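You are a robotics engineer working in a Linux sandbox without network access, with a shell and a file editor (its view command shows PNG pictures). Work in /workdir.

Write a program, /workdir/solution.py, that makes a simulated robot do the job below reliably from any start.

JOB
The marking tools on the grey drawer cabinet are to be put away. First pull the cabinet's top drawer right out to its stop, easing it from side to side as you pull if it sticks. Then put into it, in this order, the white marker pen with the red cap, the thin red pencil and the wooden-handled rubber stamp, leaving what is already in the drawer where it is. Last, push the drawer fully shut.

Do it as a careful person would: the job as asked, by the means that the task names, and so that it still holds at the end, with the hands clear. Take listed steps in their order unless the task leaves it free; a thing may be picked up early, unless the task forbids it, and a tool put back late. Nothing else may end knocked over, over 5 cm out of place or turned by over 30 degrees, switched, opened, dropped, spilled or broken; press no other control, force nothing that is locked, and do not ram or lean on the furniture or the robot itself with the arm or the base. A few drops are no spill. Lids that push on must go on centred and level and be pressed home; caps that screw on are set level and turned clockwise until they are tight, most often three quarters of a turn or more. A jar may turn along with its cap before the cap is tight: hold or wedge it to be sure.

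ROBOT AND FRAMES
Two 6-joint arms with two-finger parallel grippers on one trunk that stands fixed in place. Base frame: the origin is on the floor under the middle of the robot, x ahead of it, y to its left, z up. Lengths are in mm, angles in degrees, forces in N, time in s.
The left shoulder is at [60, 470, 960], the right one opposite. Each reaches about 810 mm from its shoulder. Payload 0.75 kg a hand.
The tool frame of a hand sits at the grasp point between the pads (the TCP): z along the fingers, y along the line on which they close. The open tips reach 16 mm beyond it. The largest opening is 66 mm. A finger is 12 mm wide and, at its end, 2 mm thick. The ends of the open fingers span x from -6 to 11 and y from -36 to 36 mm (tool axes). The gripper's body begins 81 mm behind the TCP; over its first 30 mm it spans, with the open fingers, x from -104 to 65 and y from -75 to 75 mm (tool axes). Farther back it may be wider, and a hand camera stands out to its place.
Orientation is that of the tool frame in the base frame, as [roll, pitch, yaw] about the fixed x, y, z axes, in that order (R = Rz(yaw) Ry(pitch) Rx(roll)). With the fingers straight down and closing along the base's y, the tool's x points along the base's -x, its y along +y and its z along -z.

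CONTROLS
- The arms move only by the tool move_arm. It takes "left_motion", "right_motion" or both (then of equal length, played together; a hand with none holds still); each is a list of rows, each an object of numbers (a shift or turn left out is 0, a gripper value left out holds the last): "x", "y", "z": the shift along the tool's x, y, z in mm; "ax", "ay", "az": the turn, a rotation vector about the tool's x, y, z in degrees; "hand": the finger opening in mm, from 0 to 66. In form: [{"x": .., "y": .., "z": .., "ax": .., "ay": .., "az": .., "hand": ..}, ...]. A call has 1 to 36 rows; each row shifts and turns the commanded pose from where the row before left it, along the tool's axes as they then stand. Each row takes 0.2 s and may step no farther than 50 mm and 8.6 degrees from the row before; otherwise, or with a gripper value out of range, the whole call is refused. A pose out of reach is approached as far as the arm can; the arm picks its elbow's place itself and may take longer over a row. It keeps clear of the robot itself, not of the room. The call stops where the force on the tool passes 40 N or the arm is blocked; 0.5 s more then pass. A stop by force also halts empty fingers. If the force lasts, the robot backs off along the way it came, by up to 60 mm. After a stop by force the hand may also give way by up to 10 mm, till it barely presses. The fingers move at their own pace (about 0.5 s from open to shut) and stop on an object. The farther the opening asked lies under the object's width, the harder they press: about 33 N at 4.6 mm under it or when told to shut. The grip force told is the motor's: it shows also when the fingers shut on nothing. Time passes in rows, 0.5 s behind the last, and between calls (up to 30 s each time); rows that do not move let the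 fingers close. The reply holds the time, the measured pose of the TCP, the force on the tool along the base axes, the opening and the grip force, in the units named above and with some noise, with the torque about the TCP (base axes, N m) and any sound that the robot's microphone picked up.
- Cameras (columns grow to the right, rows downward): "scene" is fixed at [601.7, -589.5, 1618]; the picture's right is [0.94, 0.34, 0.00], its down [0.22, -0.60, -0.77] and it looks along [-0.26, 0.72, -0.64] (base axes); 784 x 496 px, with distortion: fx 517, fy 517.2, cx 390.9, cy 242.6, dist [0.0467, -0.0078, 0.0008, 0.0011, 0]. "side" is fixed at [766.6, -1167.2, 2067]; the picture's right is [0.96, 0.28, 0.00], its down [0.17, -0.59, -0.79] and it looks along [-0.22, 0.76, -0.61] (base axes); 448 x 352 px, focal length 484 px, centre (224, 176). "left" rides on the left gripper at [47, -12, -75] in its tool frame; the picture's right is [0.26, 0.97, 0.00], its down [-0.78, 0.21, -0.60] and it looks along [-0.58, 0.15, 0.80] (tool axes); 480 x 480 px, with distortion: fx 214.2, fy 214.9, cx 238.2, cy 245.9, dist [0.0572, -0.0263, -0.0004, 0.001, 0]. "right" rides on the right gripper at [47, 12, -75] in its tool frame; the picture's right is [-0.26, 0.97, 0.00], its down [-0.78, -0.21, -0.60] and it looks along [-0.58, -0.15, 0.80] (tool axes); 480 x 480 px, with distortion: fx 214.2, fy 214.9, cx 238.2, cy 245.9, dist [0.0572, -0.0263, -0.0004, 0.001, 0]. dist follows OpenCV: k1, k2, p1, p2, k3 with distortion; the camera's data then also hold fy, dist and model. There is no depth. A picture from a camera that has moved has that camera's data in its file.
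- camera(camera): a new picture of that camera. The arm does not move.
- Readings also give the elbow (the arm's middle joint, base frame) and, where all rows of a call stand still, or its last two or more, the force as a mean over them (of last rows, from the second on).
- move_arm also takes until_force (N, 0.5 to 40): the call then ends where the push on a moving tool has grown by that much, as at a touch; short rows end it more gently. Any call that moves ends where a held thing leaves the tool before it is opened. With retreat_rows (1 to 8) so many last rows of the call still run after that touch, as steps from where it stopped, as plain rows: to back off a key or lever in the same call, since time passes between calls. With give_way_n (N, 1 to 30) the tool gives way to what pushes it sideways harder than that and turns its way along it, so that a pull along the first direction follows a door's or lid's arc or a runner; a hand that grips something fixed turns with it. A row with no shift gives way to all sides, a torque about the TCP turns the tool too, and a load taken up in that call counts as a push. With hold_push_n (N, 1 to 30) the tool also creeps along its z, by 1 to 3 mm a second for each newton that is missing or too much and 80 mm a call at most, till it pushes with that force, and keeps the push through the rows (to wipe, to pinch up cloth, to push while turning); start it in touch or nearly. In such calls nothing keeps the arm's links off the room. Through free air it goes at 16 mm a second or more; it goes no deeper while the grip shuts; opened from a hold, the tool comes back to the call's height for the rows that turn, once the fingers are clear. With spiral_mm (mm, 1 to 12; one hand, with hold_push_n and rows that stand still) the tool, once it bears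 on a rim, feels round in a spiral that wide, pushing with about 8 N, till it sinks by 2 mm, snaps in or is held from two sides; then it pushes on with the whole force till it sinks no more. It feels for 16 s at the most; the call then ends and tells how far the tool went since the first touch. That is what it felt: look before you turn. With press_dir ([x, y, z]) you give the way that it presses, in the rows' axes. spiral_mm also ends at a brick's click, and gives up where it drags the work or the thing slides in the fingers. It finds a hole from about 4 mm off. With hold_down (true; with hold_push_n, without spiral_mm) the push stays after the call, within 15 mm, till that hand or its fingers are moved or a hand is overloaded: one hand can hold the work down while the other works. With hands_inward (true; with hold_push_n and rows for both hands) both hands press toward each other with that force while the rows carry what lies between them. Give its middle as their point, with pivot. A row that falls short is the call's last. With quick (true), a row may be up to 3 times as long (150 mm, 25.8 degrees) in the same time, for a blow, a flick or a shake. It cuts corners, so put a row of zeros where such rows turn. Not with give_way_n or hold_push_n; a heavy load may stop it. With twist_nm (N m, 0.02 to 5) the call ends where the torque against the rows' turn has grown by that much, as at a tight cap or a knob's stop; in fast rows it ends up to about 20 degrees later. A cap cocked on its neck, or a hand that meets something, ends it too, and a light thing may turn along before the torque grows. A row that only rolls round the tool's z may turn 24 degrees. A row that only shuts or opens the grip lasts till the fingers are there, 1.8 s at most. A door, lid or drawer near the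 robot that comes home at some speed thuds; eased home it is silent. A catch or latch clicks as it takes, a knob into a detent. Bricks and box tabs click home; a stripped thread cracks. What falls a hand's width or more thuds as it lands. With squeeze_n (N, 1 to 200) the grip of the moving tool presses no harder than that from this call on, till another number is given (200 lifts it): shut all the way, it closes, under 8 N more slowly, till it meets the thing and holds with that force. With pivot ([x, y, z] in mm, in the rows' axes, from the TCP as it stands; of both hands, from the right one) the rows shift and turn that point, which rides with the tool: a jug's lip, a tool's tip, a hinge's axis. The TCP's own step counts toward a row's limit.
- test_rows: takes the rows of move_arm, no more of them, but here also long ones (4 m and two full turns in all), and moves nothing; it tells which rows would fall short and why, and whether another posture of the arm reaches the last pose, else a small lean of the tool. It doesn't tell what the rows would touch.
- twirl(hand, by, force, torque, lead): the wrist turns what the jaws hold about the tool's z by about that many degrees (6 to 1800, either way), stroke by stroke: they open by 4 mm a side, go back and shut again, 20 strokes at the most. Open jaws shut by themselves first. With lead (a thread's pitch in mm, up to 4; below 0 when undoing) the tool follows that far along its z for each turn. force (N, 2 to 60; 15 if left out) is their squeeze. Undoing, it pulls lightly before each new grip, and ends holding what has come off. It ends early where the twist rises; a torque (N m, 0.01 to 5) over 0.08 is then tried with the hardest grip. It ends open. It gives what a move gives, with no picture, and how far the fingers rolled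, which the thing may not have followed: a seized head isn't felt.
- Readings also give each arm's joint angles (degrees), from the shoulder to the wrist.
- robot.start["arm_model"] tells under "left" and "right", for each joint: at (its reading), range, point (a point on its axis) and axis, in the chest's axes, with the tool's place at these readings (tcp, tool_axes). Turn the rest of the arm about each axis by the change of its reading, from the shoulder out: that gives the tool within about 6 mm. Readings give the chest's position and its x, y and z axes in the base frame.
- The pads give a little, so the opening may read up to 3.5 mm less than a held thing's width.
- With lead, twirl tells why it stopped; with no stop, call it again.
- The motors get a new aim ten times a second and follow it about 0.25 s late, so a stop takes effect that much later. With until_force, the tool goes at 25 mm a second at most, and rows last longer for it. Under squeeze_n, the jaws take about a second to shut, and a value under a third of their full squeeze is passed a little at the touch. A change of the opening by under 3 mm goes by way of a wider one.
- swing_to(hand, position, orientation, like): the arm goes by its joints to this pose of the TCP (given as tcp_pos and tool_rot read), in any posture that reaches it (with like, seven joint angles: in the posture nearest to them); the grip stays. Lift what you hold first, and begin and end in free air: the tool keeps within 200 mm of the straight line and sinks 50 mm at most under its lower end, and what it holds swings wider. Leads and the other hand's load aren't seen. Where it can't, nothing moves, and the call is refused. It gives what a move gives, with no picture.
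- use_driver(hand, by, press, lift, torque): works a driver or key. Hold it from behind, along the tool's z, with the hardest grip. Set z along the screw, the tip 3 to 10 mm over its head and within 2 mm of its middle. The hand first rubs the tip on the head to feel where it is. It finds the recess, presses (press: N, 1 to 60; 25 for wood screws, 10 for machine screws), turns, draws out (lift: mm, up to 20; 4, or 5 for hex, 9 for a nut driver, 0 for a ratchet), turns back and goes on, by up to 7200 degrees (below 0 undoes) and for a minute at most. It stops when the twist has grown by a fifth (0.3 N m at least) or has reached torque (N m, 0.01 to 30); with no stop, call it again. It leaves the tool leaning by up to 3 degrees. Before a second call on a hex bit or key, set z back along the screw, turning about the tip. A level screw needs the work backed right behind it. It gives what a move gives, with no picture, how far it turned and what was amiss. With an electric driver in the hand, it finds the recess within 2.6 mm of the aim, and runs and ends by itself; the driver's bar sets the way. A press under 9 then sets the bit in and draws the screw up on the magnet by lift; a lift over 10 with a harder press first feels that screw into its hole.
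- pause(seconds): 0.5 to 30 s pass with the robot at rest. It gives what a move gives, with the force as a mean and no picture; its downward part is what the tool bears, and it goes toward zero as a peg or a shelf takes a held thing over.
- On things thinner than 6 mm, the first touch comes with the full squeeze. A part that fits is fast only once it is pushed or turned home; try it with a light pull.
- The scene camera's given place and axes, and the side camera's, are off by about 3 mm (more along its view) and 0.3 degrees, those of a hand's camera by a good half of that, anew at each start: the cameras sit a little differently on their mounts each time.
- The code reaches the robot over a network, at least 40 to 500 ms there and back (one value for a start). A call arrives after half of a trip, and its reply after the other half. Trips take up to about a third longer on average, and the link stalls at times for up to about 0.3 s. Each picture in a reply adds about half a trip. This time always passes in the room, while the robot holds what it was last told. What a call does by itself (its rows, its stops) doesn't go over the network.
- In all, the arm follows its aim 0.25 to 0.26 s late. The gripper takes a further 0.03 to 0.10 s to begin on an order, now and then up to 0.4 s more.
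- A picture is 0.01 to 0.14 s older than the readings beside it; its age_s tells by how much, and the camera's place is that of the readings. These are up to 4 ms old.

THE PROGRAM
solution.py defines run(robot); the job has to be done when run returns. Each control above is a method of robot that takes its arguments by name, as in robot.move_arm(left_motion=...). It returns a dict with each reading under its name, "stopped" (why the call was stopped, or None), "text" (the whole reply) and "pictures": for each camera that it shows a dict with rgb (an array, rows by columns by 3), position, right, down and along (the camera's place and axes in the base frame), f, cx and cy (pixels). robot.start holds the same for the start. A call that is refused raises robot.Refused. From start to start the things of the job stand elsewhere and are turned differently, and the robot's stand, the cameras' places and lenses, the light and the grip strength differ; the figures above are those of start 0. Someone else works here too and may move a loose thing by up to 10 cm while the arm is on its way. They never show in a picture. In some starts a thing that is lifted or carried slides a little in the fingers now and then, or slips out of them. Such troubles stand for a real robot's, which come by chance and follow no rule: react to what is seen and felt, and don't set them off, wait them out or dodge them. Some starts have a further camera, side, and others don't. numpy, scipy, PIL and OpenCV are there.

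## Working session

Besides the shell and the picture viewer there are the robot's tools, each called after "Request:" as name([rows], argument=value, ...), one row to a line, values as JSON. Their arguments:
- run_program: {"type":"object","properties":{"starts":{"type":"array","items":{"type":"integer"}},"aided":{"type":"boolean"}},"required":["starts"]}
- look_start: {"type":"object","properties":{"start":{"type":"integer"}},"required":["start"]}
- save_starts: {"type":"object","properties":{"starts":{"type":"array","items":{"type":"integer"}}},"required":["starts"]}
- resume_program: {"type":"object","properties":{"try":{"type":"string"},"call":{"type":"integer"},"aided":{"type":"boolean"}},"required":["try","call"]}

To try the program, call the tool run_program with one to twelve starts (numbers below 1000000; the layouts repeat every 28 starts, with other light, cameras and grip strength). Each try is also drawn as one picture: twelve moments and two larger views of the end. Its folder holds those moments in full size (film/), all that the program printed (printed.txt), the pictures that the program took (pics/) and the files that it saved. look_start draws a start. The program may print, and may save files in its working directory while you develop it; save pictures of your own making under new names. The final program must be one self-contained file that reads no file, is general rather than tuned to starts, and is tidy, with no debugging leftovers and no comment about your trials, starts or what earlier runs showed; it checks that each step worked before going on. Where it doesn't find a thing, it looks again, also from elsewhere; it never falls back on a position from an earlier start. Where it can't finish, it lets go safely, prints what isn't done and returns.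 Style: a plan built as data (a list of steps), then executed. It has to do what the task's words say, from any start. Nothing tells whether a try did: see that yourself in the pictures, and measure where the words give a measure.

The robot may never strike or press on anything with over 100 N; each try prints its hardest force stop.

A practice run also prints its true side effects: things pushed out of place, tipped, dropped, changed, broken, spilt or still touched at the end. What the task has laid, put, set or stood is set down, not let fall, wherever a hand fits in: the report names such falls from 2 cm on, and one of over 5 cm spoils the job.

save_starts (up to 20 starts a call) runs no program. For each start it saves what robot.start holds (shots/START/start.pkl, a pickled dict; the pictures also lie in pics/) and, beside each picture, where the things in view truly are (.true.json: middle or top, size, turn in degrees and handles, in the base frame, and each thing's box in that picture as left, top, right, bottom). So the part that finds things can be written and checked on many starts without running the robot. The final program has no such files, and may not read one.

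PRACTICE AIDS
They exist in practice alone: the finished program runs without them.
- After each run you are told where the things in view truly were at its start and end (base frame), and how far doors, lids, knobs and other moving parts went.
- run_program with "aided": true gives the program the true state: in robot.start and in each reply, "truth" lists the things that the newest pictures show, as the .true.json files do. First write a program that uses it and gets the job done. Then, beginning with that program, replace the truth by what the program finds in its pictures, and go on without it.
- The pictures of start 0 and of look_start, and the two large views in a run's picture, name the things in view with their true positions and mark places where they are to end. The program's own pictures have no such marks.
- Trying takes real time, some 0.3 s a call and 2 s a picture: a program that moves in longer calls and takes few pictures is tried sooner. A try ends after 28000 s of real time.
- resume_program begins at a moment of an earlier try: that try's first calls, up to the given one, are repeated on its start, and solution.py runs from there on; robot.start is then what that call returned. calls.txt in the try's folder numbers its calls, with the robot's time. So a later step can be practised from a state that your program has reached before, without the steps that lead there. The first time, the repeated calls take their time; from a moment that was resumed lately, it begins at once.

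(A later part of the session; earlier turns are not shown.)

```bash
cd /workdir; cat src/e_room.py src/f_drawer.py
```

```text
# ---------------------------------------------------------------- what is known of the room

STAND = Box((-250, -640, 780), (200, 640, 835))


class Room:
    """The robot, the cabinet and the things on it and in it, as far as they have been seen."""

    def __init__(self, robot):
        self.robot = robot
        self.hands = [Hand(robot, "left"), Hand(robot, "right")]
        self.cameras = {name: None for name in ("scene", "side") if name in robot.start["pictures"]}
        self.cabinet, self.out = None, 0.0
        self.top = self.floor = None
        self.tools = {}         # sightings, by name
        self.berths = {}        # places in the drawer that are kept free for tools still to come
        self.held = None        # name of the tool in the hand, and its sighting in tool axes

    @property
    def pull(self):
        return -self.cabinet.R[:, 1]

    @property
    def surfaces(self):
        return [surface for surface in (self.top, self.floor) if surface]

    @property
    def picker(self):
        """The hand that is nearer to the cabinet's top."""
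        return min(self.hands, key=lambda hand: np.linalg.norm(hand.arm.shoulder - self.top.cells.mean((0, 1))))

    def surface_under(self, tool):
        return self.top if tool.pose.p[2] > TOP else self.floor

    def fixtures(self, out, but=None):
        """All that stands in the room with the drawer so far out, but for one thing."""
        if self.cabinet is None:
            return [STAND]
        boxes = cabinet_solids(self.cabinet, out) + [
            STAND, Box((-2000, DEPTH + 5, 0), (2000, DEPTH + 500, 2500), self.cabinet),
            Box((-62, -47, 0), (62, 0, BOW_HEIGHT - DRAWER_PITCH + 8), self.cabinet)]
        if but != "handle":
            boxes.append(Box((-62, -47 - out, BOW_HEIGHT - 8), (62, -out, BOW_HEIGHT + 8), self.cabinet))
        boxes += [tool.box(2) for name, tool in self.tools.items() if name != but]
        return boxes + [box for surface in self.surfaces for box in surface.boxes]

    def solids(self, hand, but=None):
        """All that this hand must keep clear of."""
        others = [box for other in self.hands if other is not hand for box in other.arm.boxes(other.pose)]
        return self.fixtures(self.out, but) + others

    def hazard(self, places):
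        """How bad it would be to lose a tool there: high up, or near the edge of the cabinet or its drawer."""
        x, y, z = np.moveaxis(self.cabinet.local(places), -1, 0)
        inside = np.minimum(np.where(y > 0, HALF_WIDTH, INSIDE_HALF) - np.abs(x), y + self.out)
        return np.maximum(z - self.held[1].shape.height - TOP - 40, 0) / 40 + np.maximum(70 - inside, 0) / 20

    def go(self, hand, target):
        manner = dict(pace=22, toll=self.hazard) if len(hand.load) else {}
        if not hand.travel(target, self.solids(hand), **manner):
            raise Trouble(f"the {hand.side} arm was stopped on its way")

    def park(self, but=None):
        for hand in self.hands:
            if hand is not but and np.linalg.norm(hand.pose.p - hand.rest.p) > 40:
                self.go(hand, hand.rest)

    def fixed_view(self, name, picture=None):
        view = View(picture or self.robot.camera(camera=name)["pictures"][name])
        view.pose = self.cameras[name] or view.pose
        cube = block((-26, -26, -26), (26, 26, 26))
        for hand in self.hands:
            links = hand.arm.forward(hand.arm.angles(hand.pose))[1]
            for start, end in ((hand.arm.shoulder, links[5]), (links[5], links[-1])):
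                view.cover(np.vstack([start + cube, end + cube]))
            view.cover(hand.pose.place(hand.outline()))
        return view

    def scan(self, view, is_aligned=True):
        """Bring the tools and the clutter up to date from a view. Returns the names of the tools seen."""
        solids, seen = cabinet_solids(self.cabinet, self.out), set()
        for surface in self.surfaces:
            visible = surface.visible(view, solids)
            if visible.mean() < 0.04:
                continue
            evidence = colour_evidence(view, surface.grey(view, visible))
            for name in SHAPES:
                known = self.tools.get(name)
                if (self.held and self.held[0] == name) or (known and self.surface_under(known) is not surface):
                    continue
                tool = self.sight(view, evidence, name, surface)
                if tool and tool is not known:
                    self.tools[name] = tool
                    seen.add(name)
                elif known and not tool and is_aligned and view.pivot is not None and self.shows(view, known) > 0.8:
                    del self.tools[name]
            if is_aligned:
                surface.update(view, visible, self.tools.values())
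                if surface.unseen < 0.12:
                    surface.box_clutter()
        note_scan(self, view)  #DEV
        return seen

    def sight(self, view, evidence, name, surface):
        """The best sighting of a tool: where it was, if the view bears that out, or where it shows clearly."""
        known, bar, again = self.tools.get(name), 0.35, []
        found = [tool for shape in SHAPES[name] for tool in find_shape(view, evidence, shape, surface)]
        if known and self.shows(view, known) > 0.1:
            slid = [tool.pose.shifted(tool.pose.R[:, 0] * tool.pose.local(known.pose.p)[0])
                    for tool in found if tool.shape is known.shape and tool.seen < 0.95]
            again = found + [fit_shape(view, evidence, known.shape, pose) for pose in (known.pose, *slid)]
            again = [tool for tool in again if tool.shape is known.shape and tool.quality > 0.3
                     and np.linalg.norm(tool.pose.p - known.pose.p) < 20]
        if known and self.shows(view, known) < 0.8:
            bar = 0.65
        note_found(self, name, found + again, known)  #DEV
        found = [tool for tool in found if tool.quality > bar and self.shows(view, tool) > 0.55]
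        best = max(found + again, key=lambda tool: tool.quality + tool.merit + 0.5 * (tool in again), default=None)
        return known if best and self.shows(view, best) < 0.3 else best

    def shows(self, view, tool):
        """The share of a tool that neither the robot nor the cabinet hides."""
        points = tool.pose.place(probes(tool.shape)[0])
        free = view.sample(view.seen, view.project(points)) > 0
        for solid in cabinet_solids(self.cabinet, self.out):
            free &= ~solid.hides(view.pose.p, points)
        return free.mean()

    def look(self, hand):
        view, fit = hand.look(self.cabinet, self.out)
        return self.scan(view, fit is not None)

    def vantage(self, hand, points, used):
        """A free pose, away from those used, from which the hand's camera sees many of the points."""
        x, y, z, yaw, pitch = options(*[range(-200, 201, 50)] * 2, (120, 170, 230), range(0, 360, 30), (0, 20, 40))
        R = turn(np.outer(yaw, UP)) @ turn(np.outer(pitch, [0, 1, 0])) @ hand.rest.R
        poses = Pose(np.column_stack([x, y, z + TOP]) + points.mean(0) * [1, 1, 0], R)
        poses = poses[hand.arm.slack(poses) > 6]
        local = poses.inverse().place(points)
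        hand.lens.seen = np.pad(np.ones_like(hand.lens.seen)[15:-25, 15:-15], ((15, 25), (15, 15)))
        for finger in np.split(finger_points(WIDE_OPEN), 2):
            hand.lens.cover(finger, 12)
        sees = hand.lens.sample(hand.lens.seen, hand.lens.project(local)) > 0
        eyes = (poses @ hand.lens.pose).p
        for solid in cabinet_solids(self.cabinet, self.out):
            sees &= ~solid.hides(eyes[:, None], points)
        angles = hand.arm.angles(poses)
        score = (sees * np.minimum(330 / np.linalg.norm(local, axis=-1), 1) ** 2).mean(1) - hand.effort(angles) / 6000
        for pose in used:
            score -= 0.5 * (np.linalg.norm(poses.p - pose.p, axis=1) < 80)
        best = np.argsort(-score)[:150]
        best = best[hand.arm.clearance(angles[best], hand.outline(), self.solids(hand)) > 30]
        if len(best) == 0:
            raise Trouble("no place to look from")
        return poses[best[0]], sees[best[0]]

    def survey(self, surface, is_enough=lambda: False, looks=4):
        """Look the surface over with the hand's camera, from one place after another, till it is enough."""
        hand, used = self.picker, []
        everywhere = points = surface.cells[4::16, 4::16].reshape(-1, 3)
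        while not is_enough() and len(used) < looks:
            self.park(but=hand)
            hand.opening = WIDE_OPEN
            pose, sees = self.vantage(hand, points, used)
            self.go(hand, pose)
            self.look(hand)
            used.append(pose)
            points = points[~sees] if (~sees).sum() > 3 else everywhere
        return is_enough()

    def locate(self, name):
        """Where a tool is; if that isn't known, it is looked for on the cabinet and in the drawer."""
        def is_found():
            return name in self.tools

        for _ in range(2):
            for camera in self.cameras:
                if not is_found():
                    self.scan(self.fixed_view(camera))
            if any(self.survey(surface, is_found, 3) for surface in self.surfaces):
                return self.tools[name]
            self.park()
        raise Trouble(f"the {name} is nowhere to be seen")


def find_cabinet(room):
    """Find the cabinet, if need be with the hands turned other ways, and take stock of its top."""
    pictures = room.robot.start["pictures"]
    for yaw in (0, 50, -50, None):
        fixed = {name: room.fixed_view(name, pictures.get(name)) for name in room.cameras}
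        views = [*fixed.values(), *(hand.view(pictures.get(hand.side)) for hand in room.hands)]
        cabinet, merit = locate_cabinet(views, np.array([hand.arm.shoulder for hand in room.hands]))
        if merit > 25:
            break
        if yaw is None:
            raise Trouble("the cabinet is nowhere to be seen")
        pictures = {}
        for hand in room.hands:
            room.go(hand, Pose(hand.rest.p, turn(UP * yaw) @ turn([0, -15, 0]) @ hand.rest.R))
    room.cabinet = cabinet
    room.top = Surface(cabinet, (-HALF_WIDTH, 0), (HALF_WIDTH, DEPTH), TOP, (PANEL + 8, 12), 80, 0.014)
    note_cabinet(room, merit)  #DEV
    for name, view in reversed(fixed.items()):
        if align(view, cabinet, 0, view.pose.p, (5, 5, 5, 0.4, 0.4, 0.4, 1)).is_good:
            room.cameras[name] = view.pose
            room.scan(view)
    room.survey(room.top, lambda: room.top.unseen < 0.12 and len(room.tools) == len(SHAPES))
    room.top.box_clutter()

# ---------------------------------------------------------------- working the drawer

HANDLE_OPENING, STAND_OFF = 36.0, 100.0


def drawer_grips():
    """Ways to pinch the handle's bar or the top of the front, in cabinet axes, and how awkward each is."""
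    x, tilt, lean, flip, depth = options((-40, -30, -18, 0, 18, 30, 40), range(10, 91, 10),
                                         range(-60, 61, 10), (1, -1), (2, -5))
    places, along = bow_point(x), unit(bow_point(x + 1) - bow_point(x - 1))
    awkward = np.abs(x) / 20 + np.abs(lean) / 40 + np.abs(tilt - 70) / 80 + 1.5 * (depth < 0)
    bar = pinch(places, along, tilt, lean, flip).backed(-depth[:, None])
    x, lean, flip = options(range(-140, 141, 70), range(-30, 31, 15), (1, -1))
    places = np.outer(x, [1, 0, 0]) + [0, FRONT_THICK / 2, FRONT_TOP - 8]
    front = pinch(places, heading(0 * x), 0 * x, lean, flip)
    return (Pose(np.vstack([bar.p, front.p]), np.vstack([bar.R, front.R])),
            np.r_[awkward, 7 + np.abs(x) / 100 + np.abs(lean) / 40])


def plan_stroke(room, goal):
    """Hand, grip and end of the next stroke, such that a second stroke at most is needed after it."""
    grips, awkward = drawer_grips()
    outs = np.linspace(room.out, goal, int(abs(goal - room.out) / 12) + 2)
    ease = np.full((len(room.hands), len(awkward), len(outs)), -np.inf)
    for (h, hand), (k, out) in product(enumerate(room.hands), enumerate(outs)):
        poses = (room.cabinet @ grips).shifted(room.pull * out)
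        slack = np.minimum(hand.slack(poses), hand.slack(poses.backed(STAND_OFF)) + 2)
        ok = np.flatnonzero(slack > 0)
        solids = room.fixtures(out, "handle")
        comfort = np.minimum.reduce([
            slack[ok], hand.arm.clearance(hand.arm.angles(poses[ok]), GRIPPER_BODY, solids) - 10,
            2 * (clearance(poses[ok].place(finger_points(HANDLE_OPENING)), solids) - 5)])
        ease[h, ok, k] = np.where(comfort > 0, 7 * np.log1p(np.clip(comfort, 0, 14)) - awkward[ok], -np.inf)
    first = np.minimum.accumulate(ease, 2)
    second = np.minimum.accumulate(ease[..., ::-1], 2)[..., ::-1].max((0, 1))
    score = np.minimum(first, second) + 0.05 * (first + second) - 10
    score[..., 0], score[..., -1] = -np.inf, first[..., -1] * 1.1
    h, grip, k = np.unravel_index(np.argmax(score), score.shape)
    if np.isinf(score[h, grip, k]):
        raise Trouble("no hand can move the drawer")
    note("stroke", room.hands[h].side, grips[grip].p, grips[grip].R[:, 2], outs[k], score[h, grip, k])  #DEV
    return room.hands[h], grips[grip], outs[k]


def measure_drawer(room, hand):
    fit = hand.look(room.cabinet, room.out, 4)[1]
    if fit and room.out > 10:
        room.out += fit.change[6]


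def take_handle(room, hand, grip):
    def pose(back):
        return (room.cabinet @ grip).shifted(room.pull * room.out).backed(back)

    room.park(but=hand)
    hand.opening = HANDLE_OPENING
    room.go(hand, pose(STAND_OFF))
    for back in (45, 25):
        measure_drawer(room, hand)
        hand.settle(pose(back), 3)
    if not hand.line(pose(0), 8, touching=True):
        raise Trouble("the hand met something on its way to the handle")
    hand.set_opening(0)
    if not 4 < hand.width < 22:
        raise Trouble("the fingers missed the handle")


def leave_handle(room, hand):
    hand.play([hand.at_ease] * 2)
    hand.set_opening(HANDLE_OPENING)
    hand.line(hand.pose.backed(30), 8)
    hand.line(hand.pose.backed(50), 15)


def haul(room, hand, way, distance, sway=0.0):
    """Aim farther along the runners, swaying to either side if asked. Returns how far the drawer came,
    and how far the aim is ahead of the hand (None if the robot stopped)."""
    along, before = room.pull * way, hand.read.p
    start = hand.at_ease.shifted(along * max((hand.aim.p - hand.at_ease.p) @ along, 0))
    path = []
    for t in np.linspace(0, 1, 25 if sway else int(distance / 6) + 3)[1:]:
        side = sway * np.sin(4 * np.pi * t)
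        path.append(Pose(start.p + along * distance * t + room.cabinet.R[:, 0] * side, turn(UP * side / 3) @ start.R))
    free = hand.play(path)
    came = (hand.read.p - before) @ along
    room.out += came * way
    note("out", room.out, (hand.aim.p - hand.at_ease.p) @ along)  #DEV
    if hand.width < 3:
        raise Trouble("the handle slipped from the fingers")
    return came, (hand.aim.p - hand.at_ease.p) @ along if free else None


def stroke(room, hand, end, to_stop):
    """Slide the gripped drawer to `end`, or gently against its stop there; ease it sideways where it sticks."""
    way, stalls, running_lead, halted_at, has_clicked = np.sign(end - room.out), 0, 6.0, np.inf, False
    for _ in range(90):
        left = (end - room.out) * way
        if left < 5 and not to_stop:
            return
        is_near = to_stop and left < 12
        step = 3 if is_near else np.clip(left - 9 * to_stop, 8, 70)
        sway = 0 if is_near or not stalls else 6 + 2 * stalls
        came, lead = haul(room, hand, way, min(step, 14) if sway else step, sway)
        has_clicked |= is_near and way < 0 and "click" in hand.readings["text"]
        if came > 0.7 * min(step, 10):
            stalls, running_lead = max(stalls - 1, 0), running_lead if lead is None or sway else lead
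        elif is_near and left - came < 8 and (lead is None or lead > running_lead + 4.5):
            # The joints' friction alone can halt the robot: such a halt counts only if it comes twice.
            if lead is not None or has_clicked or abs(room.out - halted_at) < 1:
                return
            halted_at = room.out
        elif came < 3 and (lead is None or lead > running_lead + 6):
            stalls += 1
        if stalls > 6:
            break
    raise Trouble("the drawer sticks")


def slide_drawer(room, goal):
    for _ in range(7):
        hand, grip, end = plan_stroke(room, goal)
        try:
            take_handle(room, hand, grip)
            stroke(room, hand, end, end == goal)
            is_home = end == goal
        except Trouble as trouble:
            print(f"drawer: {trouble}")
            is_home = False
        leave_handle(room, hand)
        room.out = float(np.clip(room.out, 0, TRAVEL))
        measure_drawer(room, hand)
        if is_home and abs(room.out - goal) < 8:
            room.out = goal
            return
    raise Trouble("the drawer didn't get to its stop")


def open_drawer(room):
    slide_drawer(room, TRAVEL)
    far = FRONT_THICK - TRAVEL
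    room.floor = Surface(room.cabinet, (-INSIDE_HALF, far), (INSIDE_HALF, 0), FLOOR, (6, 6), 45, 0.028)
    room.park(but=room.picker)
    for camera in room.cameras:
        room.scan(room.fixed_view(camera))
    start = room.picker.measured_at
    room.survey(room.floor, lambda: room.floor.unseen < 0.06 and room.picker.measured_at is not start, 3)
    room.floor.box_clutter()


def shut_drawer(room):
    room.tools = {name: tool for name, tool in room.tools.items() if room.surface_under(tool) is room.top}
    room.floor = None
    slide_drawer(room, 0)
```

```bash
cd /workdir; cat src/g_tools.py; cat dev/br.sh dev/lg.sh dev/log.py
```

```text
# ---------------------------------------------------------------- moving the tools

HOVER, NEAR = 90.0, 34.0        # heights above its goal from which the hand looks


def tool_grips(shape):
    """Ways to pinch a tool, in its own axes, and how awkward each is."""
    if shape.upright:
        yaw, lean = options(range(0, 360, 15), range(-60, 61, 10))
        return pinch(np.outer(0 * yaw - 3, UP), heading(yaw), 0 * yaw, lean, 0 * yaw + 1), np.abs(lean) / 12
    shift, tilt, lean, flip = options(shape.shifts, (0, -8, 8, -16, 16), range(-50, 51, 10), (1, -1))
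    grips = pinch(np.outer(shift, [1, 0, 0]), heading(0 * shift), tilt, lean, flip)
    lowest = grips.place(finger_points(shape.opening))[..., 2].min(1) + shape.height
    back = lowest / grips.R[:, 2, 2]
    awkward = np.abs(shift) / 14 + np.abs(lean) / 15 + np.abs(tilt) * 4 / shape.height
    deep_enough = back < TIP + 0.5
    return grips.backed(back[:, None])[deep_enough], awkward[deep_enough]


def raised(grasp, height):
    """The pose drawn back along its fingers till it is so much higher."""
    return grasp.backed(-height / grasp.R[..., 2, 2, None])


def rising_above(boxes, level):
    return [box for box in boxes if box.frame.p[2] + box.half[2] > level + 1]


def resting_places(room, name, shape, surface):
    """Poses of a tool on bare parts of a surface, and their merit: clear of all, yet leaving room for more."""
    spots = surface.cells[::5, ::5].reshape(-1, 3) + UP * (shape.height - 1)
    spot, yaw = options(range(len(spots)), range(0, 360, 15))
    rests = Pose(spots[spot.astype(int)], turn(np.outer(yaw, UP)) @ room.cabinet.R)
    outline = shape.outline()
    outline = outline[outline[:, 2] == shape.low[2]]
    if not shape.upright:
        outline = np.vstack([outline, np.outer([-1, 1], [0, shape.opening / 2 + 4, 0])])
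    others = [tool for other, tool in [*room.tools.items(), *room.berths.items()] if other != name]
    spare = surface.spare(rests.place(outline), others)
    gap = spare.min(1)
    return rests[gap > 3], (1.4 * np.minimum(gap, 14) - 0.3 * spare.mean(1))[gap > 3]


def plan_place(room, hand, name, held, surface, rests, start):
    """The best pose of the hand to rest the held tool in, and its score (None if there is none)."""
    (rests, merit), rolls = rests, (0,) if held.shape.upright else (0, -10, 10, -18, 18)
    rest, roll = options(range(len(merit)), rolls)
    rest = rest.astype(int)
    poses = rests[rest] @ Pose(np.zeros(3), turn(np.outer(roll, [1, 0, 0]))) @ held.pose.inverse()
    slack = np.minimum(hand.slack(poses), hand.slack(lifted(poses, surface)))
    askew = np.degrees(np.arcsin(np.abs(poses.R[:, 2, 1])))
    score = merit[rest] + 0.7 * np.minimum(slack, 12) - askew / 3 - hand.effort(hand.arm.angles(poses), start) / 200
    solids = rising_above(room.solids(hand, name), surface.level)
    beside = [box for box in solids if box not in surface.boxes]
    best = (None, -np.inf)
    order = np.argsort(-score)
    order = order[(slack > -5)[order] & (askew < 19)[order]]
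    for batch in np.split(order, range(400, len(order), 400)):
        if len(batch) == 0 or score[batch[0]] + 22 < best[1]:
            break
        gap = np.minimum(clearance(poses[batch].place(finger_points(held.shape.opening)), beside, 25) + 6,
                         hand.arm.clearance(hand.arm.angles(poses[batch]), GRIPPER_BODY, solids))
        total = np.where(gap > 9, score[batch] + np.minimum(gap, 22), -np.inf)
        if total.max() > best[1]:
            best = (poses[batch[np.argmax(total)]], total.max())
    return best


def lifted(pose, surface):
    """The pose above a surface where what the hand holds clears the cabinet's top or, far out, the drawer's rim."""
    level = np.interp(surface.frame.local(pose.p)[..., 1], (-190, -110), (RIM + 10, TOP + 30))
    return pose.shifted(np.multiply.outer(level - surface.level, UP))


def plan_grasp(room, hand, name):
    """The hand's pose for a grip that is easy to get to and that lets the tool be set down in the drawer,
    and the tool as it would rest there."""
    tool = room.tools[name]
    grips, awkward = tool_grips(tool.shape)
    poses = tool.pose @ grips
    slack = np.minimum(hand.slack(poses), hand.slack(raised(poses, HOVER)) + 3)
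    poses, slack, awkward = poses[slack > -8], slack[slack > -8], awkward[slack > -8]
    solids = room.solids(hand, name)
    beside, gap = rising_above(solids, room.surface_under(tool).level), np.full(len(slack), np.inf)
    for way in (raised(poses, height) for height in (0, 30, 60, HOVER)):
        gap = np.minimum.reduce([gap, clearance(way.place(finger_points(tool.shape.opening)), beside),
                                 hand.arm.clearance(hand.arm.angles(way), GRIPPER_BODY, [*solids, tool.box()]) - 6])
    angles = hand.arm.angles(poses)
    score = np.minimum(gap, 16) + 0.6 * np.minimum(slack, 12) - awkward - hand.effort(angles) / 200
    order = np.argsort(-score)
    order = order[gap[order] > 2]
    best_of_each_lean = order[np.sort(np.unique(np.rint(poses.R[order, 2, 0] * 10), return_index=True)[1])][:9]
    rests, plans = resting_places(room, name, tool.shape, room.floor), []
    for k in (*best_of_each_lean, *order[::len(order) // 70 + 1]):
        if plans and k not in best_of_each_lean:
            break
        held = replace(tool, pose=poses[k].inverse() @ tool.pose)
        place, merit = plan_place(room, hand, name, held, room.floor, rests, angles[k])
        if place:
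            plans.append((score[k] + merit, k, replace(tool, pose=place @ held.pose)))
    if not plans:
        raise NoRoom(f"no way to grip the {name} and set it down")
    total, k, berth = max(plans, key=lambda plan: plan[0])
    note("grasp", name, tool.pose.local(poses[k].p), poses[k].R[:, 2], "gap", gap[k], "slack", slack[k], "awk", awkward[k], total)  #DEV
    return poses[k], berth


def keep_places(room, *names):
    """Keep places free for tools that go in later, as far as they can be found."""
    for name in names:
        if name in room.tools:
            with suppress(NoRoom):
                room.berths[name] = plan_grasp(room, room.picker, name)[1]


def aim_at(room, hand, name, grasp):
    """Look at the tool again. Returns the grasp put right, or None if the tool has moved or doesn't show."""
    before = room.tools[name]
    if name not in room.look(hand):
        room.tools.pop(name, None)
        return None
    after = room.tools[name]
    shift = after.pose.p - before.pose.p
    yaw = 0 if after.shape.upright else (turn_vector(after.pose.R @ before.pose.R.T)[2] + 90) % 180 - 90
    note("   aim", shift, yaw)  #DEV
    if after.shape is not before.shape or np.linalg.norm(shift) > 22 or abs(yaw) > 12:
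        return None
    return nudged(grasp, np.r_[shift, UP * yaw], before.pose.p)


def pick_up(room, hand, name):
    shape = room.locate(name).shape
    grasp = plan_grasp(room, hand, name)[0]
    hand.opening = shape.opening
    room.go(hand, raised(grasp, HOVER))
    for height in (NEAR + 6 * shape.upright, 20):
        grasp = aim_at(room, hand, name, grasp)
        if grasp is None:
            raise Trouble(f"the {name} isn't where it was")
        hand.settle(raised(grasp, height), 2)
    if shape.upright:
        hand.line(grasp, 6)
        hand.settle(grasp, 3)
    else:
        above = hand.touch_down(grasp)
        if above > 10:
            raise Trouble(f"the fingers met something above the {name}")
        hand.error[2] -= above
    hand.set_opening(0)
    if not max(0.65 * shape.width - 2, 2.5) < hand.width < shape.width + 4:
        hand.set_opening(shape.opening)
        raise Trouble(f"the fingers missed the {name}")
    tool = room.tools.pop(name)
    tool.pose = grasp.inverse() @ tool.pose
    room.held, hand.load = (name, tool), tool.pose.place(shape.outline())
    hand.line(raised(hand.pose, 30), 8)


def check_load(room, hand):
    """Raise Trouble if the tool has left the fingers."""
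    name, tool = room.held
    if hand.width < 0.35 * tool.shape.width:
        room.held, hand.load = None, np.zeros((0, 3))
        raise Trouble(f"the {name} slipped from the fingers")


def set_down(room, hand, surface):
    check_load(room, hand)
    name, tool = room.held
    rests = resting_places(room, name, tool.shape, surface)
    place = plan_place(room, hand, name, tool, surface, rests, hand.angles)[0]
    if place is None:
        raise NoRoom(f"no room for the {name}")
    note("place", room.cabinet.local((place @ tool.pose).p), place.R[:, 2], turn_vector((room.cabinet.inverse() @ place @ tool.pose).R), "slack", hand.arm.slack(place))  #DEV
    room.go(hand, lifted(place, surface))
    for height in (NEAR, 16):
        check_load(room, hand)
        hand.look(room.cabinet, room.out)
        hand.settle(place.shifted(UP * height), 4)
    check_load(room, hand)
    hand.touch_down(place)
    check_load(room, hand)
    hand.set_opening(tool.shape.opening)
    tool.pose = place @ tool.pose
    room.tools[name], room.held, hand.load = tool, None, np.zeros((0, 3))
    hand.line(hand.pose.shifted(UP * 30), 8)
    hand.line(lifted(place, surface), 20)
    if name not in room.look(hand):
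        room.tools.pop(name, None)


def withdraw(room, hand):
    """After a mishap: see whether the hand still holds its tool, and get it into free air."""
    hand.set_opening(hand.opening)
    if room.held:
        with suppress(Trouble):
            check_load(room, hand)
    rise = TOP + (50 if room.held else HOVER + TIP) - hand.pose.p[2]
    if rise > 10:
        ways = [hand.pose.shifted(UP * rise), raised(hand.pose, rise)]
        hand.line(max(ways, key=lambda pose: min(hand.arm.slack(pose), 0) + clearance(pose.place(hand.outline()), room.solids(hand))), 12)


def make_room(room, hand, name):
    """Give up a place that was kept free; failing that, start afresh with the tool and look at everything again."""
    if room.berths:
        room.berths.popitem()
        return
    if room.held:
        set_down(room, hand, room.top)
    room.tools.pop(name, None)
    for surface in room.surfaces:
        room.survey(surface, looks=2)


def put_away(room, name):
    hand, is_cramped = room.picker, False
    room.berths.pop(name, None)
    for _ in range(12):
        try:
            if is_cramped:
                make_room(room, hand, name)
            if not room.held:
                pick_up(room, hand, name)
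            set_down(room, hand, room.floor)
            if room.surface_under(room.locate(name)) is room.floor:
                return
            is_cramped = False
        except Trouble as trouble:
            print(f"{name}: {trouble}")
            is_cramped = isinstance(trouble, NoRoom)
            if is_cramped and name in room.tools and room.surface_under(room.tools[name]) is room.floor:
                print(f"{name}: it lies in the drawer already and is left there")
                return
            withdraw(room, hand)
    raise Trouble(f"the {name} couldn't be put into the drawer")


def clear_hands(room):
    """Set down what is still held and take both hands back."""
    for surface in room.surfaces:
        if room.held:
            with suppress(Trouble):
                set_down(room, room.picker, surface)
    room.park()


# ---------------------------------------------------------------- the job

PLAN = [
    ("find the cabinet and the tools", find_cabinet, ()),
    ("pull the top drawer out to its stop", open_drawer, ()),
    ("share out the room in the drawer", keep_places, ("stamp", "pencil")),
    ("put the marker pen into the drawer", put_away, ("marker",)),
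    ("put the pencil into the drawer", put_away, ("pencil",)),
    ("put the rubber stamp into the drawer", put_away, ("stamp",)),
    ("push the drawer shut", shut_drawer, ()),
]


def run(robot):
    room = Room(robot)
    for number, (title, step, arguments) in enumerate(PLAN):
        try:
            step(room, *arguments)
            print(f"done: {title}")
        except (Trouble, robot.Refused) as trouble:
            print(f"stopped: {trouble}")
            print("not done: " + "; ".join(title for title, _, _ in PLAN[number:]))
            break
    try:
        clear_hands(room)
    except (Trouble, robot.Refused) as trouble:
        print(f"the hands aren't back at rest: {trouble}")
#!/bin/bash
# brief: br.sh RUN...
for r in "$@"; do echo "== $r"; python3 - /workdir/runs/$r/log.txt <<'PY'
import sys,re
L=open(sys.argv[1]).read().split('\n'); out=[]; looks=0; t='0'
sq=lambda s:re.sub(r'\[ ','[',re.sub(r' \]',']',re.sub(r' +',' ',s.strip())))
for l in L:
    s=sq(l)
    m=re.match(r'([\d.]+) ([lr]) (\S+) n(\d+)',s)
    if m: t=m[1]
    if s.startswith('look'): looks+=1
    if s.startswith('>>>') and 'done:' not in s: out.append('\n'+t+' '+s)
    elif s.startswith('>>>'): out.append(f' |{t}s L{looks}\n')
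    elif s.startswith('stroke'): out.append(' stroke '+s.split()[1][0]+' '+s.split()[-2])
    elif s.startswith('grasp'): out.append(re.sub(r'\[.*?\] ','',s,1).replace('grasp ',''))
    elif s.startswith('place'): out.append(' '+s.split(']')[0]+']')
    elif s.startswith('touch'): out.append(' T'+s.split()[-1][:-1])
    elif m:
        if 'pick_up/set_opening' in s or 'take_handle/set_opening' in s: out.append(' w'+re.search(r' w ([\d.]+)',s)[1])
        x=re.search(r' dr \S+ (.+)',s)
        if x and x[1] not in('heard: click',): out.append(f' <{t} {m[3].split("/")[0]} '+re.sub(r' \(the readings.*','',x[1]).replace('the force on the tool passed its limit at','F')[:90]+'>')
print(''.join(out).rstrip())
PY
done
#!/bin/bash
# compact log: lg.sh run [pattern] [width]
sed -E -e 's/slide_drawer\///; s/(put_away|open_drawer|shut_drawer)\///; s/until_force/uf/; s/\/(line|travel)\/follow/:/; s/ +/ /g; s/\(right hand\)|\(left hand\)//; s/the force on the tool/F/; s/; the commanded pose.*//; s/changed by as much as was asked/UF/; s/\(the readings.*//; s/\[ /[/g; s/ \]/]/g' /workdir/runs/$1/log.txt | awk '{ if ($1=="miss") {sub(/ sag.*/,""); printf "%s", $0} else if ($1=="out"||$1=="touch") printf " %s",$0; else printf "\n%s",$0 }' | grep -E "${2:-.}" | cut -c1-${3:-260}
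import pickle,time as _time
np.set_printoptions(precision=1,suppress=True,linewidth=220)
_LOG=[]; _MOV=[]; _F=open('log.txt','w'); _S={'truth':{}, 'n':0}
def note(*a):
    print(*[round(float(x),2) if isinstance(x,(float,np.floating)) else x for x in a],file=_F,flush=True)
def _truth(rep):
    for t in rep.get('truth',[]) or []: _S['truth'][t['name']]=t
def _dr():
    t=_S['truth'].get('top decal cabinet drawer'); return t and t['now']
def note_move(h,n,opt):
    l=h.readings; _truth(l)
    extra=[x[:330] for x in l['text'].split('\n') if not x.startswith(('left_','right_','chest','time_s','stops so far')) and 'joints allow' not in x]
    _MOV.append((l['time_s'],h.side,h.angles,h.arm.angles(h.aim),h.reading('contact_force'),h.reading('torque'),n,bool(l['stopped'])))
    import traceback; who='/'.join(f.name for f in traceback.extract_stack()[-5:-2])
    note(f" {l['time_s']} {h.side[0]} {who} n{n}",opt or '',h.pose.p,'lag',h.aim.p-h.read.p,'F',h.reading('contact_force'),'w',h.width,'dr',_dr(),*extra)
def note_look(h,v,fit,prior):
    _S['n']+=1
    note(f' look{_S["n"]}',h.side[0],'err',h.error,'chg',fit.change,'sd',np.sqrt(np.diag(fit.doubt)),fit.matched,fit.share,fit.drawer_share)
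    keep(f'look{_S["n"]}',v)
def keep(tag,v):
    r=_S.get('room')
    _LOG.append(dict(tag=tag,view={k:x for k,x in v.__dict__.items() if k not in('pose','grey')},pose=(v.pose.p,v.pose.R),truth=dict(_S['truth']),out=r and r.out,cab=r and r.cabinet and (r.cabinet.p,r.cabinet.R)))
def note_cabinet(room,merit):
    _S['room']=room; _truth(room.robot.start); note('cabinet',room.cabinet and room.cabinet.p,merit)
class Spy:
    def __init__(s,r): s._r=r
    def __getattr__(s,k): return getattr(s._r,k)
    def camera(s,**k):
        rep=s._r.camera(**k); _truth(rep); return rep
_run=run
def run(robot):
    t=_time.process_time()
    try: _run(Spy(robot))
    finally:
        pickle.dump(_LOG,open('log.pkl','wb')); pickle.dump(_MOV,open('mov.pkl','wb')); note('cpu',_time.process_time()-t)
_TN={'marker':'marker pen','pencil':'pencil','stamp':'rubber stamp'}
def note_found(room,name,found,known):
    if not found: return
    r=max(found,key=lambda t:t.merit); t=_S['truth'].get(_TN[name]); e=''
    if r.quality<.1 and not known: return
    if t: e=((r.pose.p-t['centre'])@turn(UP*t['yaw']))[:2]
    note('   found',name,SHAPES[name].index(r.shape),room.cabinet.local(r.pose.p),'q',r.quality,'s',r.seen,'vs truth',e)
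def note_scan(room,v):
    if v.pivot is None: _S['n']+=1; keep(f'look{_S["n"]}',v)
    _LOG[-1]['tools']={n:(SHAPES[n].index(t.shape),t.pose.p,t.pose.R) for n,t in room.tools.items()}
    _LOG[-1]['clutter']=[s.clutter.astype(np.float16) for s in room.surfaces]
    note('   scan',_S['n'],list(room.tools),[[(room.cabinet.local(b.frame.p)[:2].round().tolist(),(2*b.half[:2]).round().tolist()) for b in s.boxes] for s in room.surfaces])
_print=print
def print(*a,**k):
    _print(*a,**k)
    if 'file' not in k: note('>>>',*a)
```

```bash
cd /workdir; dev/br.sh 015_start15 015_start10 2>/dev/null; dev/lg.sh 015_start15 'scan|>>>|grasp|found pencil' 330 | head -80
```

```text
== 015_start15
 |0s L0
 stroke r 365.0 w7.8 |95.5s L4
stamp [0. 0.2 -1.] gap 35.17 slack 19.49 awk 0.83 59.88 |95.5s L4
marker [0.2 -0.3 -0.9] gap 16.41 slack 44.66 awk 1.33 58.74 T2.8 w15.4 place [-24. -154. 837.] T2.4 |141.0s L9

141.0 >>> pencil: no way to grip the pencil and set it down
146.8 >>> pencil: no way to grip the pencil and set it downpencil [0. 0. -1.] gap 22.97 slack 26.6 awk 0.0 55.6 T2.4 w6.0 place [-104. -124. 832.] T3.4 |214.9s L18
stamp [0.5 0.4 -0.8] gap 36.0 slack 21.11 awk 3.33 57.3 w24.6 place [26. -124. 890.] T-3.4 |248.0s L23
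 stroke r 0.0 w9.7 <297.8 slide_drawer heard: click stopped in row 2 (right hand): F 40 N> <299.9 slide_drawer stopped in row 2 (right hand): F 40 N> |305.3s L26
== 015_start10
 |0s L0
 stroke r 365.0
44.9 >>> drawer: the right hand can't get to its place stroke r 365.0 w7.8 |107.4s L6
stamp [0.1 0.1 -1.] gap 35.17 slack 27.29 awk 0.83 60.74pencil [0.2 -0. -1.] gap 18.16 slack 45.32 awk 0.67 56.66 |107.4s L6
marker [0.3 0.2 -0.9] gap 22.42 slack 10.97 awk 1.33 56.5 T1.5 w15.4 place [-4. -124. 837.] T1.9 |150.2s L11
pencil [0. 0. -1.] gap 18.09 slack 36.73 awk 0.0 57.59 T0.2 w6.2 place [-84. -104. 832.] T-1.3 |201.2s L16
stamp [0.2 0.3 -0.9] gap 36.0 slack 15.18 awk 1.67 60.37 w24.6 place [-114. -154. 890.] T-2.1 |233.7s L21
 stroke r 0.0 w8.1 <279.6 slide_drawer stopped in row 2 (right hand): F 40 N> |284.9s L24
 scan 1 ['stamp'] [[([0.0, 225.0], [420.0, 450.0])]]
 found pencil 0 [-45.2 342.9 954.] q 0.74 s 1.0 vs truth [17. 0.1]
 scan 2 ['stamp', 'marker', 'pencil'] [[([139.0, 286.0], [82.0, 28.0]), ([35.0, 291.0], [18.0, 18.0]), ([34.0, 304.0], [16.0, 8.0]), ([135.0, 316.0], [90.0, 32.0]), ([-107.0, 318.0], [146.0, 28.0]), ([-123.0, 345.0], [114.0, 26.0]), ([134.0, 348.0], [92.0, 32.0]), ([135.0, 380.0], [90.0, 32.0]), ([135.0, 412.0], [90.0, 32.0]), (
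>>> done: find the cabinet and the tools
 found pencil 0 [-45.3 343.1 954.] q 0.76 s 1.0 vs truth [17.2 0.]
 scan 6 ['stamp', 'marker', 'pencil'] [[([139.0, 286.0], [82.0, 28.0]), ([35.0, 291.0], [18.0, 18.0]), ([34.0, 304.0], [16.0, 8.0]), ([135.0, 316.0], [90.0, 32.0]), ([-107.0, 318.0], [146.0, 28.0]), ([-123.0, 345.0], [114.0, 26.0]), ([134.0, 348.0], [92.0, 32.0]), ([133.0, 380.0], [94.0, 32.0]), ([134.0, 412.0], [92.0, 32.0]), (
 found pencil 0 [2.9 311.1 954.] q 0.55 s 0.44 vs truth [-40.6 -2.6]
 scan 7 ['stamp', 'marker', 'pencil'] [[([-153.0, 171.0], [34.0, 2.0]), ([-149.0, 183.0], [62.0, 22.0]), ([139.0, 286.0], [82.0, 28.0]), ([35.0, 291.0], [18.0, 18.0]), ([34.0, 304.0], [16.0, 8.0]), ([135.0, 316.0], [90.0, 32.0]), ([-107.0, 318.0], [146.0, 28.0]), ([-123.0, 345.0], [114.0, 26.0]), ([134.0, 348.0], [92.0, 32.0]), 
 scan 8 ['stamp', 'marker', 'pencil'] [[([-153.0, 171.0], [34.0, 2.0]), ([-149.0, 183.0], [62.0, 22.0]), ([139.0, 286.0], [82.0, 28.0]), ([35.0, 291.0], [18.0, 18.0]), ([34.0, 304.0], [16.0, 8.0]), ([135.0, 316.0], [90.0, 32.0]), ([-107.0, 318.0], [146.0, 28.0]), ([-123.0, 345.0], [114.0, 26.0]), ([134.0, 348.0], [92.0, 32.0]), 
>>> done: pull the top drawer out to its stop
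grasp stamp [0. 0. -3.] [0. 0.2 -1.] gap 35.17 slack 19.49 awk 0.83 59.88
>>> done: share out the room in the drawer
grasp marker [-2.9 -0. 8.1] [0.2 -0.3 -0.9] gap 16.41 slack 44.66 awk 1.33 58.74
 found pencil 0 [60. -19.8 954.] q 0.14 s 0.52 vs truth [-281.9 231.]
 scan 9 ['stamp', 'marker', 'pencil'] [[([-153.0, 171.0], [34.0, 2.0]), ([-149.0, 183.0], [62.0, 22.0]), ([139.0, 286.0], [82.0, 28.0]), ([35.0, 291.0], [18.0, 18.0]), ([34.0, 304.0], [16.0, 8.0]), ([135.0, 316.0], [90.0, 32.0]), ([-107.0, 318.0], [146.0, 28.0]), ([-123.0, 345.0], [114.0, 26.0]), ([134.0, 348.0], [92.0, 32.0]), 
 found pencil 0 [82.9 -9.8 954.] q -0.07 s 1.0 vs truth [-294.5 209.4]
 scan 10 ['stamp', 'marker', 'pencil'] [[([-153.0, 171.0], [34.0, 2.0]), ([-149.0, 183.0], [62.0, 22.0]), ([139.0, 286.0], [82.0, 28.0]), ([35.0, 291.0], [18.0, 18.0]), ([34.0, 304.0], [16.0, 8.0]), ([135.0, 316.0], [90.0, 32.0]), ([-107.0, 318.0], [146.0, 28.0]), ([-123.0, 345.0], [114.0, 26.0]), ([134.0, 348.0], [92.0, 32.0]),
 scan 13 ['stamp', 'pencil', 'marker'] [[([-153.0, 171.0], [34.0, 2.0]), ([-149.0, 183.0], [62.0, 22.0]), ([139.0, 286.0], [82.0, 28.0]), ([35.0, 291.0], [18.0, 18.0]), ([34.0, 304.0], [16.0, 8.0]), ([135.0, 316.0], [90.0, 32.0]), ([-107.0, 318.0], [146.0, 28.0]), ([-123.0, 345.0], [114.0, 26.0]), ([134.0, 348.0], [92.0, 32.0]),
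>>> done: put the marker pen into the drawer
>>> pencil: no way to grip the pencil and set it down
>>> pencil: no way to grip the pencil and set it down
 found pencil 0 [-42. 337.1 954.] q 0.85 s 1.0 vs truth [11. 3.]
 scan 14 ['stamp', 'marker', 'pencil'] [[([-167.0, 183.0], [26.0, 22.0]), ([137.0, 285.0], [86.0, 30.0]), ([135.0, 316.0], [90.0, 32.0]), ([134.0, 348.0], [92.0, 32.0]), ([133.0, 380.0], [94.0, 32.0]), ([134.0, 412.0], [92.0, 32.0]), ([136.0, 433.0], [88.0, 10.0])], [([-114.0, -321.0], [20.0, 18.0]), ([-114.0, -296.0], [20.0, 32
 found pencil 0 [-38.6 342.9 954.] q 0.47 s 0.53 vs truth [11.7 -3.8]
 scan 15 ['stamp', 'marker', 'pencil'] [[([137.0, 285.0], [86.0, 30.0]), ([135.0, 316.0], [90.0, 32.0]), ([134.0, 348.0], [92.0, 32.0]), ([133.0, 380.0], [94.0, 32.0]), ([134.0, 412.0], [92.0, 32.0]), ([136.0, 433.0], [88.0, 10.0])], [([-114.0, -321.0], [20.0, 18.0]), ([-114.0, -296.0], [20.0, 32.0]), ([92.0, -286.0], [52.0, 12.
 scan 16 ['stamp', 'marker', 'pencil'] [[([137.0, 285.0], [86.0, 30.0]), ([135.0, 316.0], [90.0, 32.0]), ([134.0, 348.0], [92.0, 32.0]), ([133.0, 380.0], [94.0, 32.0]), ([134.0, 412.0], [92.0, 32.0]), ([136.0, 433.0], [88.0, 10.0])], [([126.0, -339.0], [76.0, 10.0]), ([-115.0, -321.0], [18.0, 18.0]), ([-114.0, -296.0], [20.0, 32
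 found pencil 0 [-35.8 343.6 954.] q 0.89 s 0.12 vs truth [9.8 -6.]
 scan 17 ['stamp', 'marker', 'pencil'] [[([137.0, 285.0], [86.0, 30.0]), ([135.0, 316.0], [90.0, 32.0]), ([134.0, 348.0], [92.0, 32.0]), ([133.0, 380.0], [94.0, 32.0]), ([134.0, 412.0], [92.0, 32.0]), ([136.0, 433.0], [88.0, 10.0])], [([126.0, -339.0], [76.0, 10.0]), ([-115.0, -321.0], [18.0, 18.0]), ([-114.0, -296.0], [20.0, 32
grasp pencil [0. 0. 12.] [0. 0. -1.] gap 22.97 slack 26.6 awk 0.0 55.6
 found pencil 0 [-38.2 339.8 954.] q 0.93 s 1.0 vs truth [9.5 -1.4]
 scan 18 ['stamp', 'marker', 'pencil'] [[([137.0, 285.0], [86.0, 30.0]), ([135.0, 316.0], [90.0, 32.0]), ([134.0, 348.0], [92.0, 32.0]), ([133.0, 380.0], [94.0, 32.0]), ([134.0, 412.0], [92.0, 32.0]), ([136.0, 433.0], [88.0, 10.0])], [([126.0, -339.0], [76.0, 10.0]), ([-115.0, -321.0], [18.0, 18.0]), ([-114.0, -296.0], [20.0, 32
 found pencil 0 [-37.1 339.8 954.] q 0.94 s 1.0 vs truth [8.6 -2.1]
 scan 19 ['stamp', 'marker', 'pencil'] [[([137.0, 285.0], [86.0, 30.0]), ([135.0, 316.0], [90.0, 32.0]), ([134.0, 348.0], [92.0, 32.0]), ([133.0, 380.0], [94.0, 32.0]), ([134.0, 412.0], [92.0, 32.0]), ([136.0, 433.0], [88.0, 10.0])], [([126.0, -339.0], [76.0, 10.0]), ([-115.0, -321.0], [18.0, 18.0]), ([-114.0, -296.0], [20.0, 32
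 found pencil 0 [-105.7 -126. 832.] q 0.97 s 1.0 vs truth [4.8 -5.5]
 scan 22 ['stamp', 'marker', 'pencil'] [[([137.0, 285.0], [86.0, 30.0]), ([135.0, 316.0], [90.0, 32.0]), ([134.0, 348.0], [92.0, 32.0]), ([133.0, 380.0], [94.0, 32.0]), ([134.0, 412.0], [92.0, 32.0]), ([136.0, 433.0], [88.0, 10.0])], [([126.0, -337.0], [76.0, 14.0]), ([-115.0, -321.0], [18.0, 18.0]), ([-114.0, -296.0], [20.0, 32
>>> done: put the pencil into the drawer
grasp stamp [0. 0. -3.] [0.5 0.4 -0.8] gap 36.0 slack 21.11 awk 3.33 57.3
 found pencil 0 [-106.1 -122.2 832.] q 0.87 s 0.56 vs truth [1.6 -7.9]
 scan 23 ['stamp', 'marker', 'pencil'] [[([137.0, 285.0], [86.0, 30.0]), ([135.0, 316.0], [90.0, 32.0]), ([134.0, 348.0], [92.0, 32.0]), ([133.0, 380.0], [94.0, 32.0]), ([134.0, 412.0], [92.0, 32.0]), ([136.0, 433.0], [88.0, 10.0])], [([126.0, -337.0], [76.0, 14.0]), ([-115.0, -321.0], [18.0, 18.0]), ([-114.0, -296.0], [20.0, 32
 found pencil 0 [-106.6 -122.6 832.] q 0.75 s 0.2 vs truth [2.3 -8.1]
 scan 24 ['stamp', 'marker', 'pencil'] [[([137.0, 285.0], [86.0, 30.0]), ([135.0, 316.0], [90.0, 32.0]), ([134.0, 348.0], [92.0, 32.0]), ([133.0, 380.0], [94.0, 32.0]), ([134.0, 412.0], [92.0, 32.0]), ([136.0, 433.0], [88.0, 10.0])], [([126.0, -337.0], [76.0, 14.0]), ([-115.0, -321.0], [18.0, 18.0]), ([-114.0, -296.0], [20.0, 32
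 found pencil 0 [-105.4 -127.1 832.] q 0.82 s 1.0 vs truth [5.5 -4.8]
 scan 27 ['marker', 'pencil', 'stamp'] [[([137.0, 285.0], [86.0, 30.0]), ([135.0, 316.0], [90.0, 32.0]), ([134.0, 348.0], [92.0, 32.0]), ([133.0, 380.0], [94.0, 32.0]), ([134.0, 412.0], [92.0, 32.0]), ([136.0, 433.0], [88.0, 10.0])], [([146.0, -339.0], [36.0, 10.0]), ([-115.0, -321.0], [18.0, 18.0]), ([-114.0, -296.0], [20.0, 32
>>> done: put the rubber stamp into the drawer
>>> done: push the drawer shut
```

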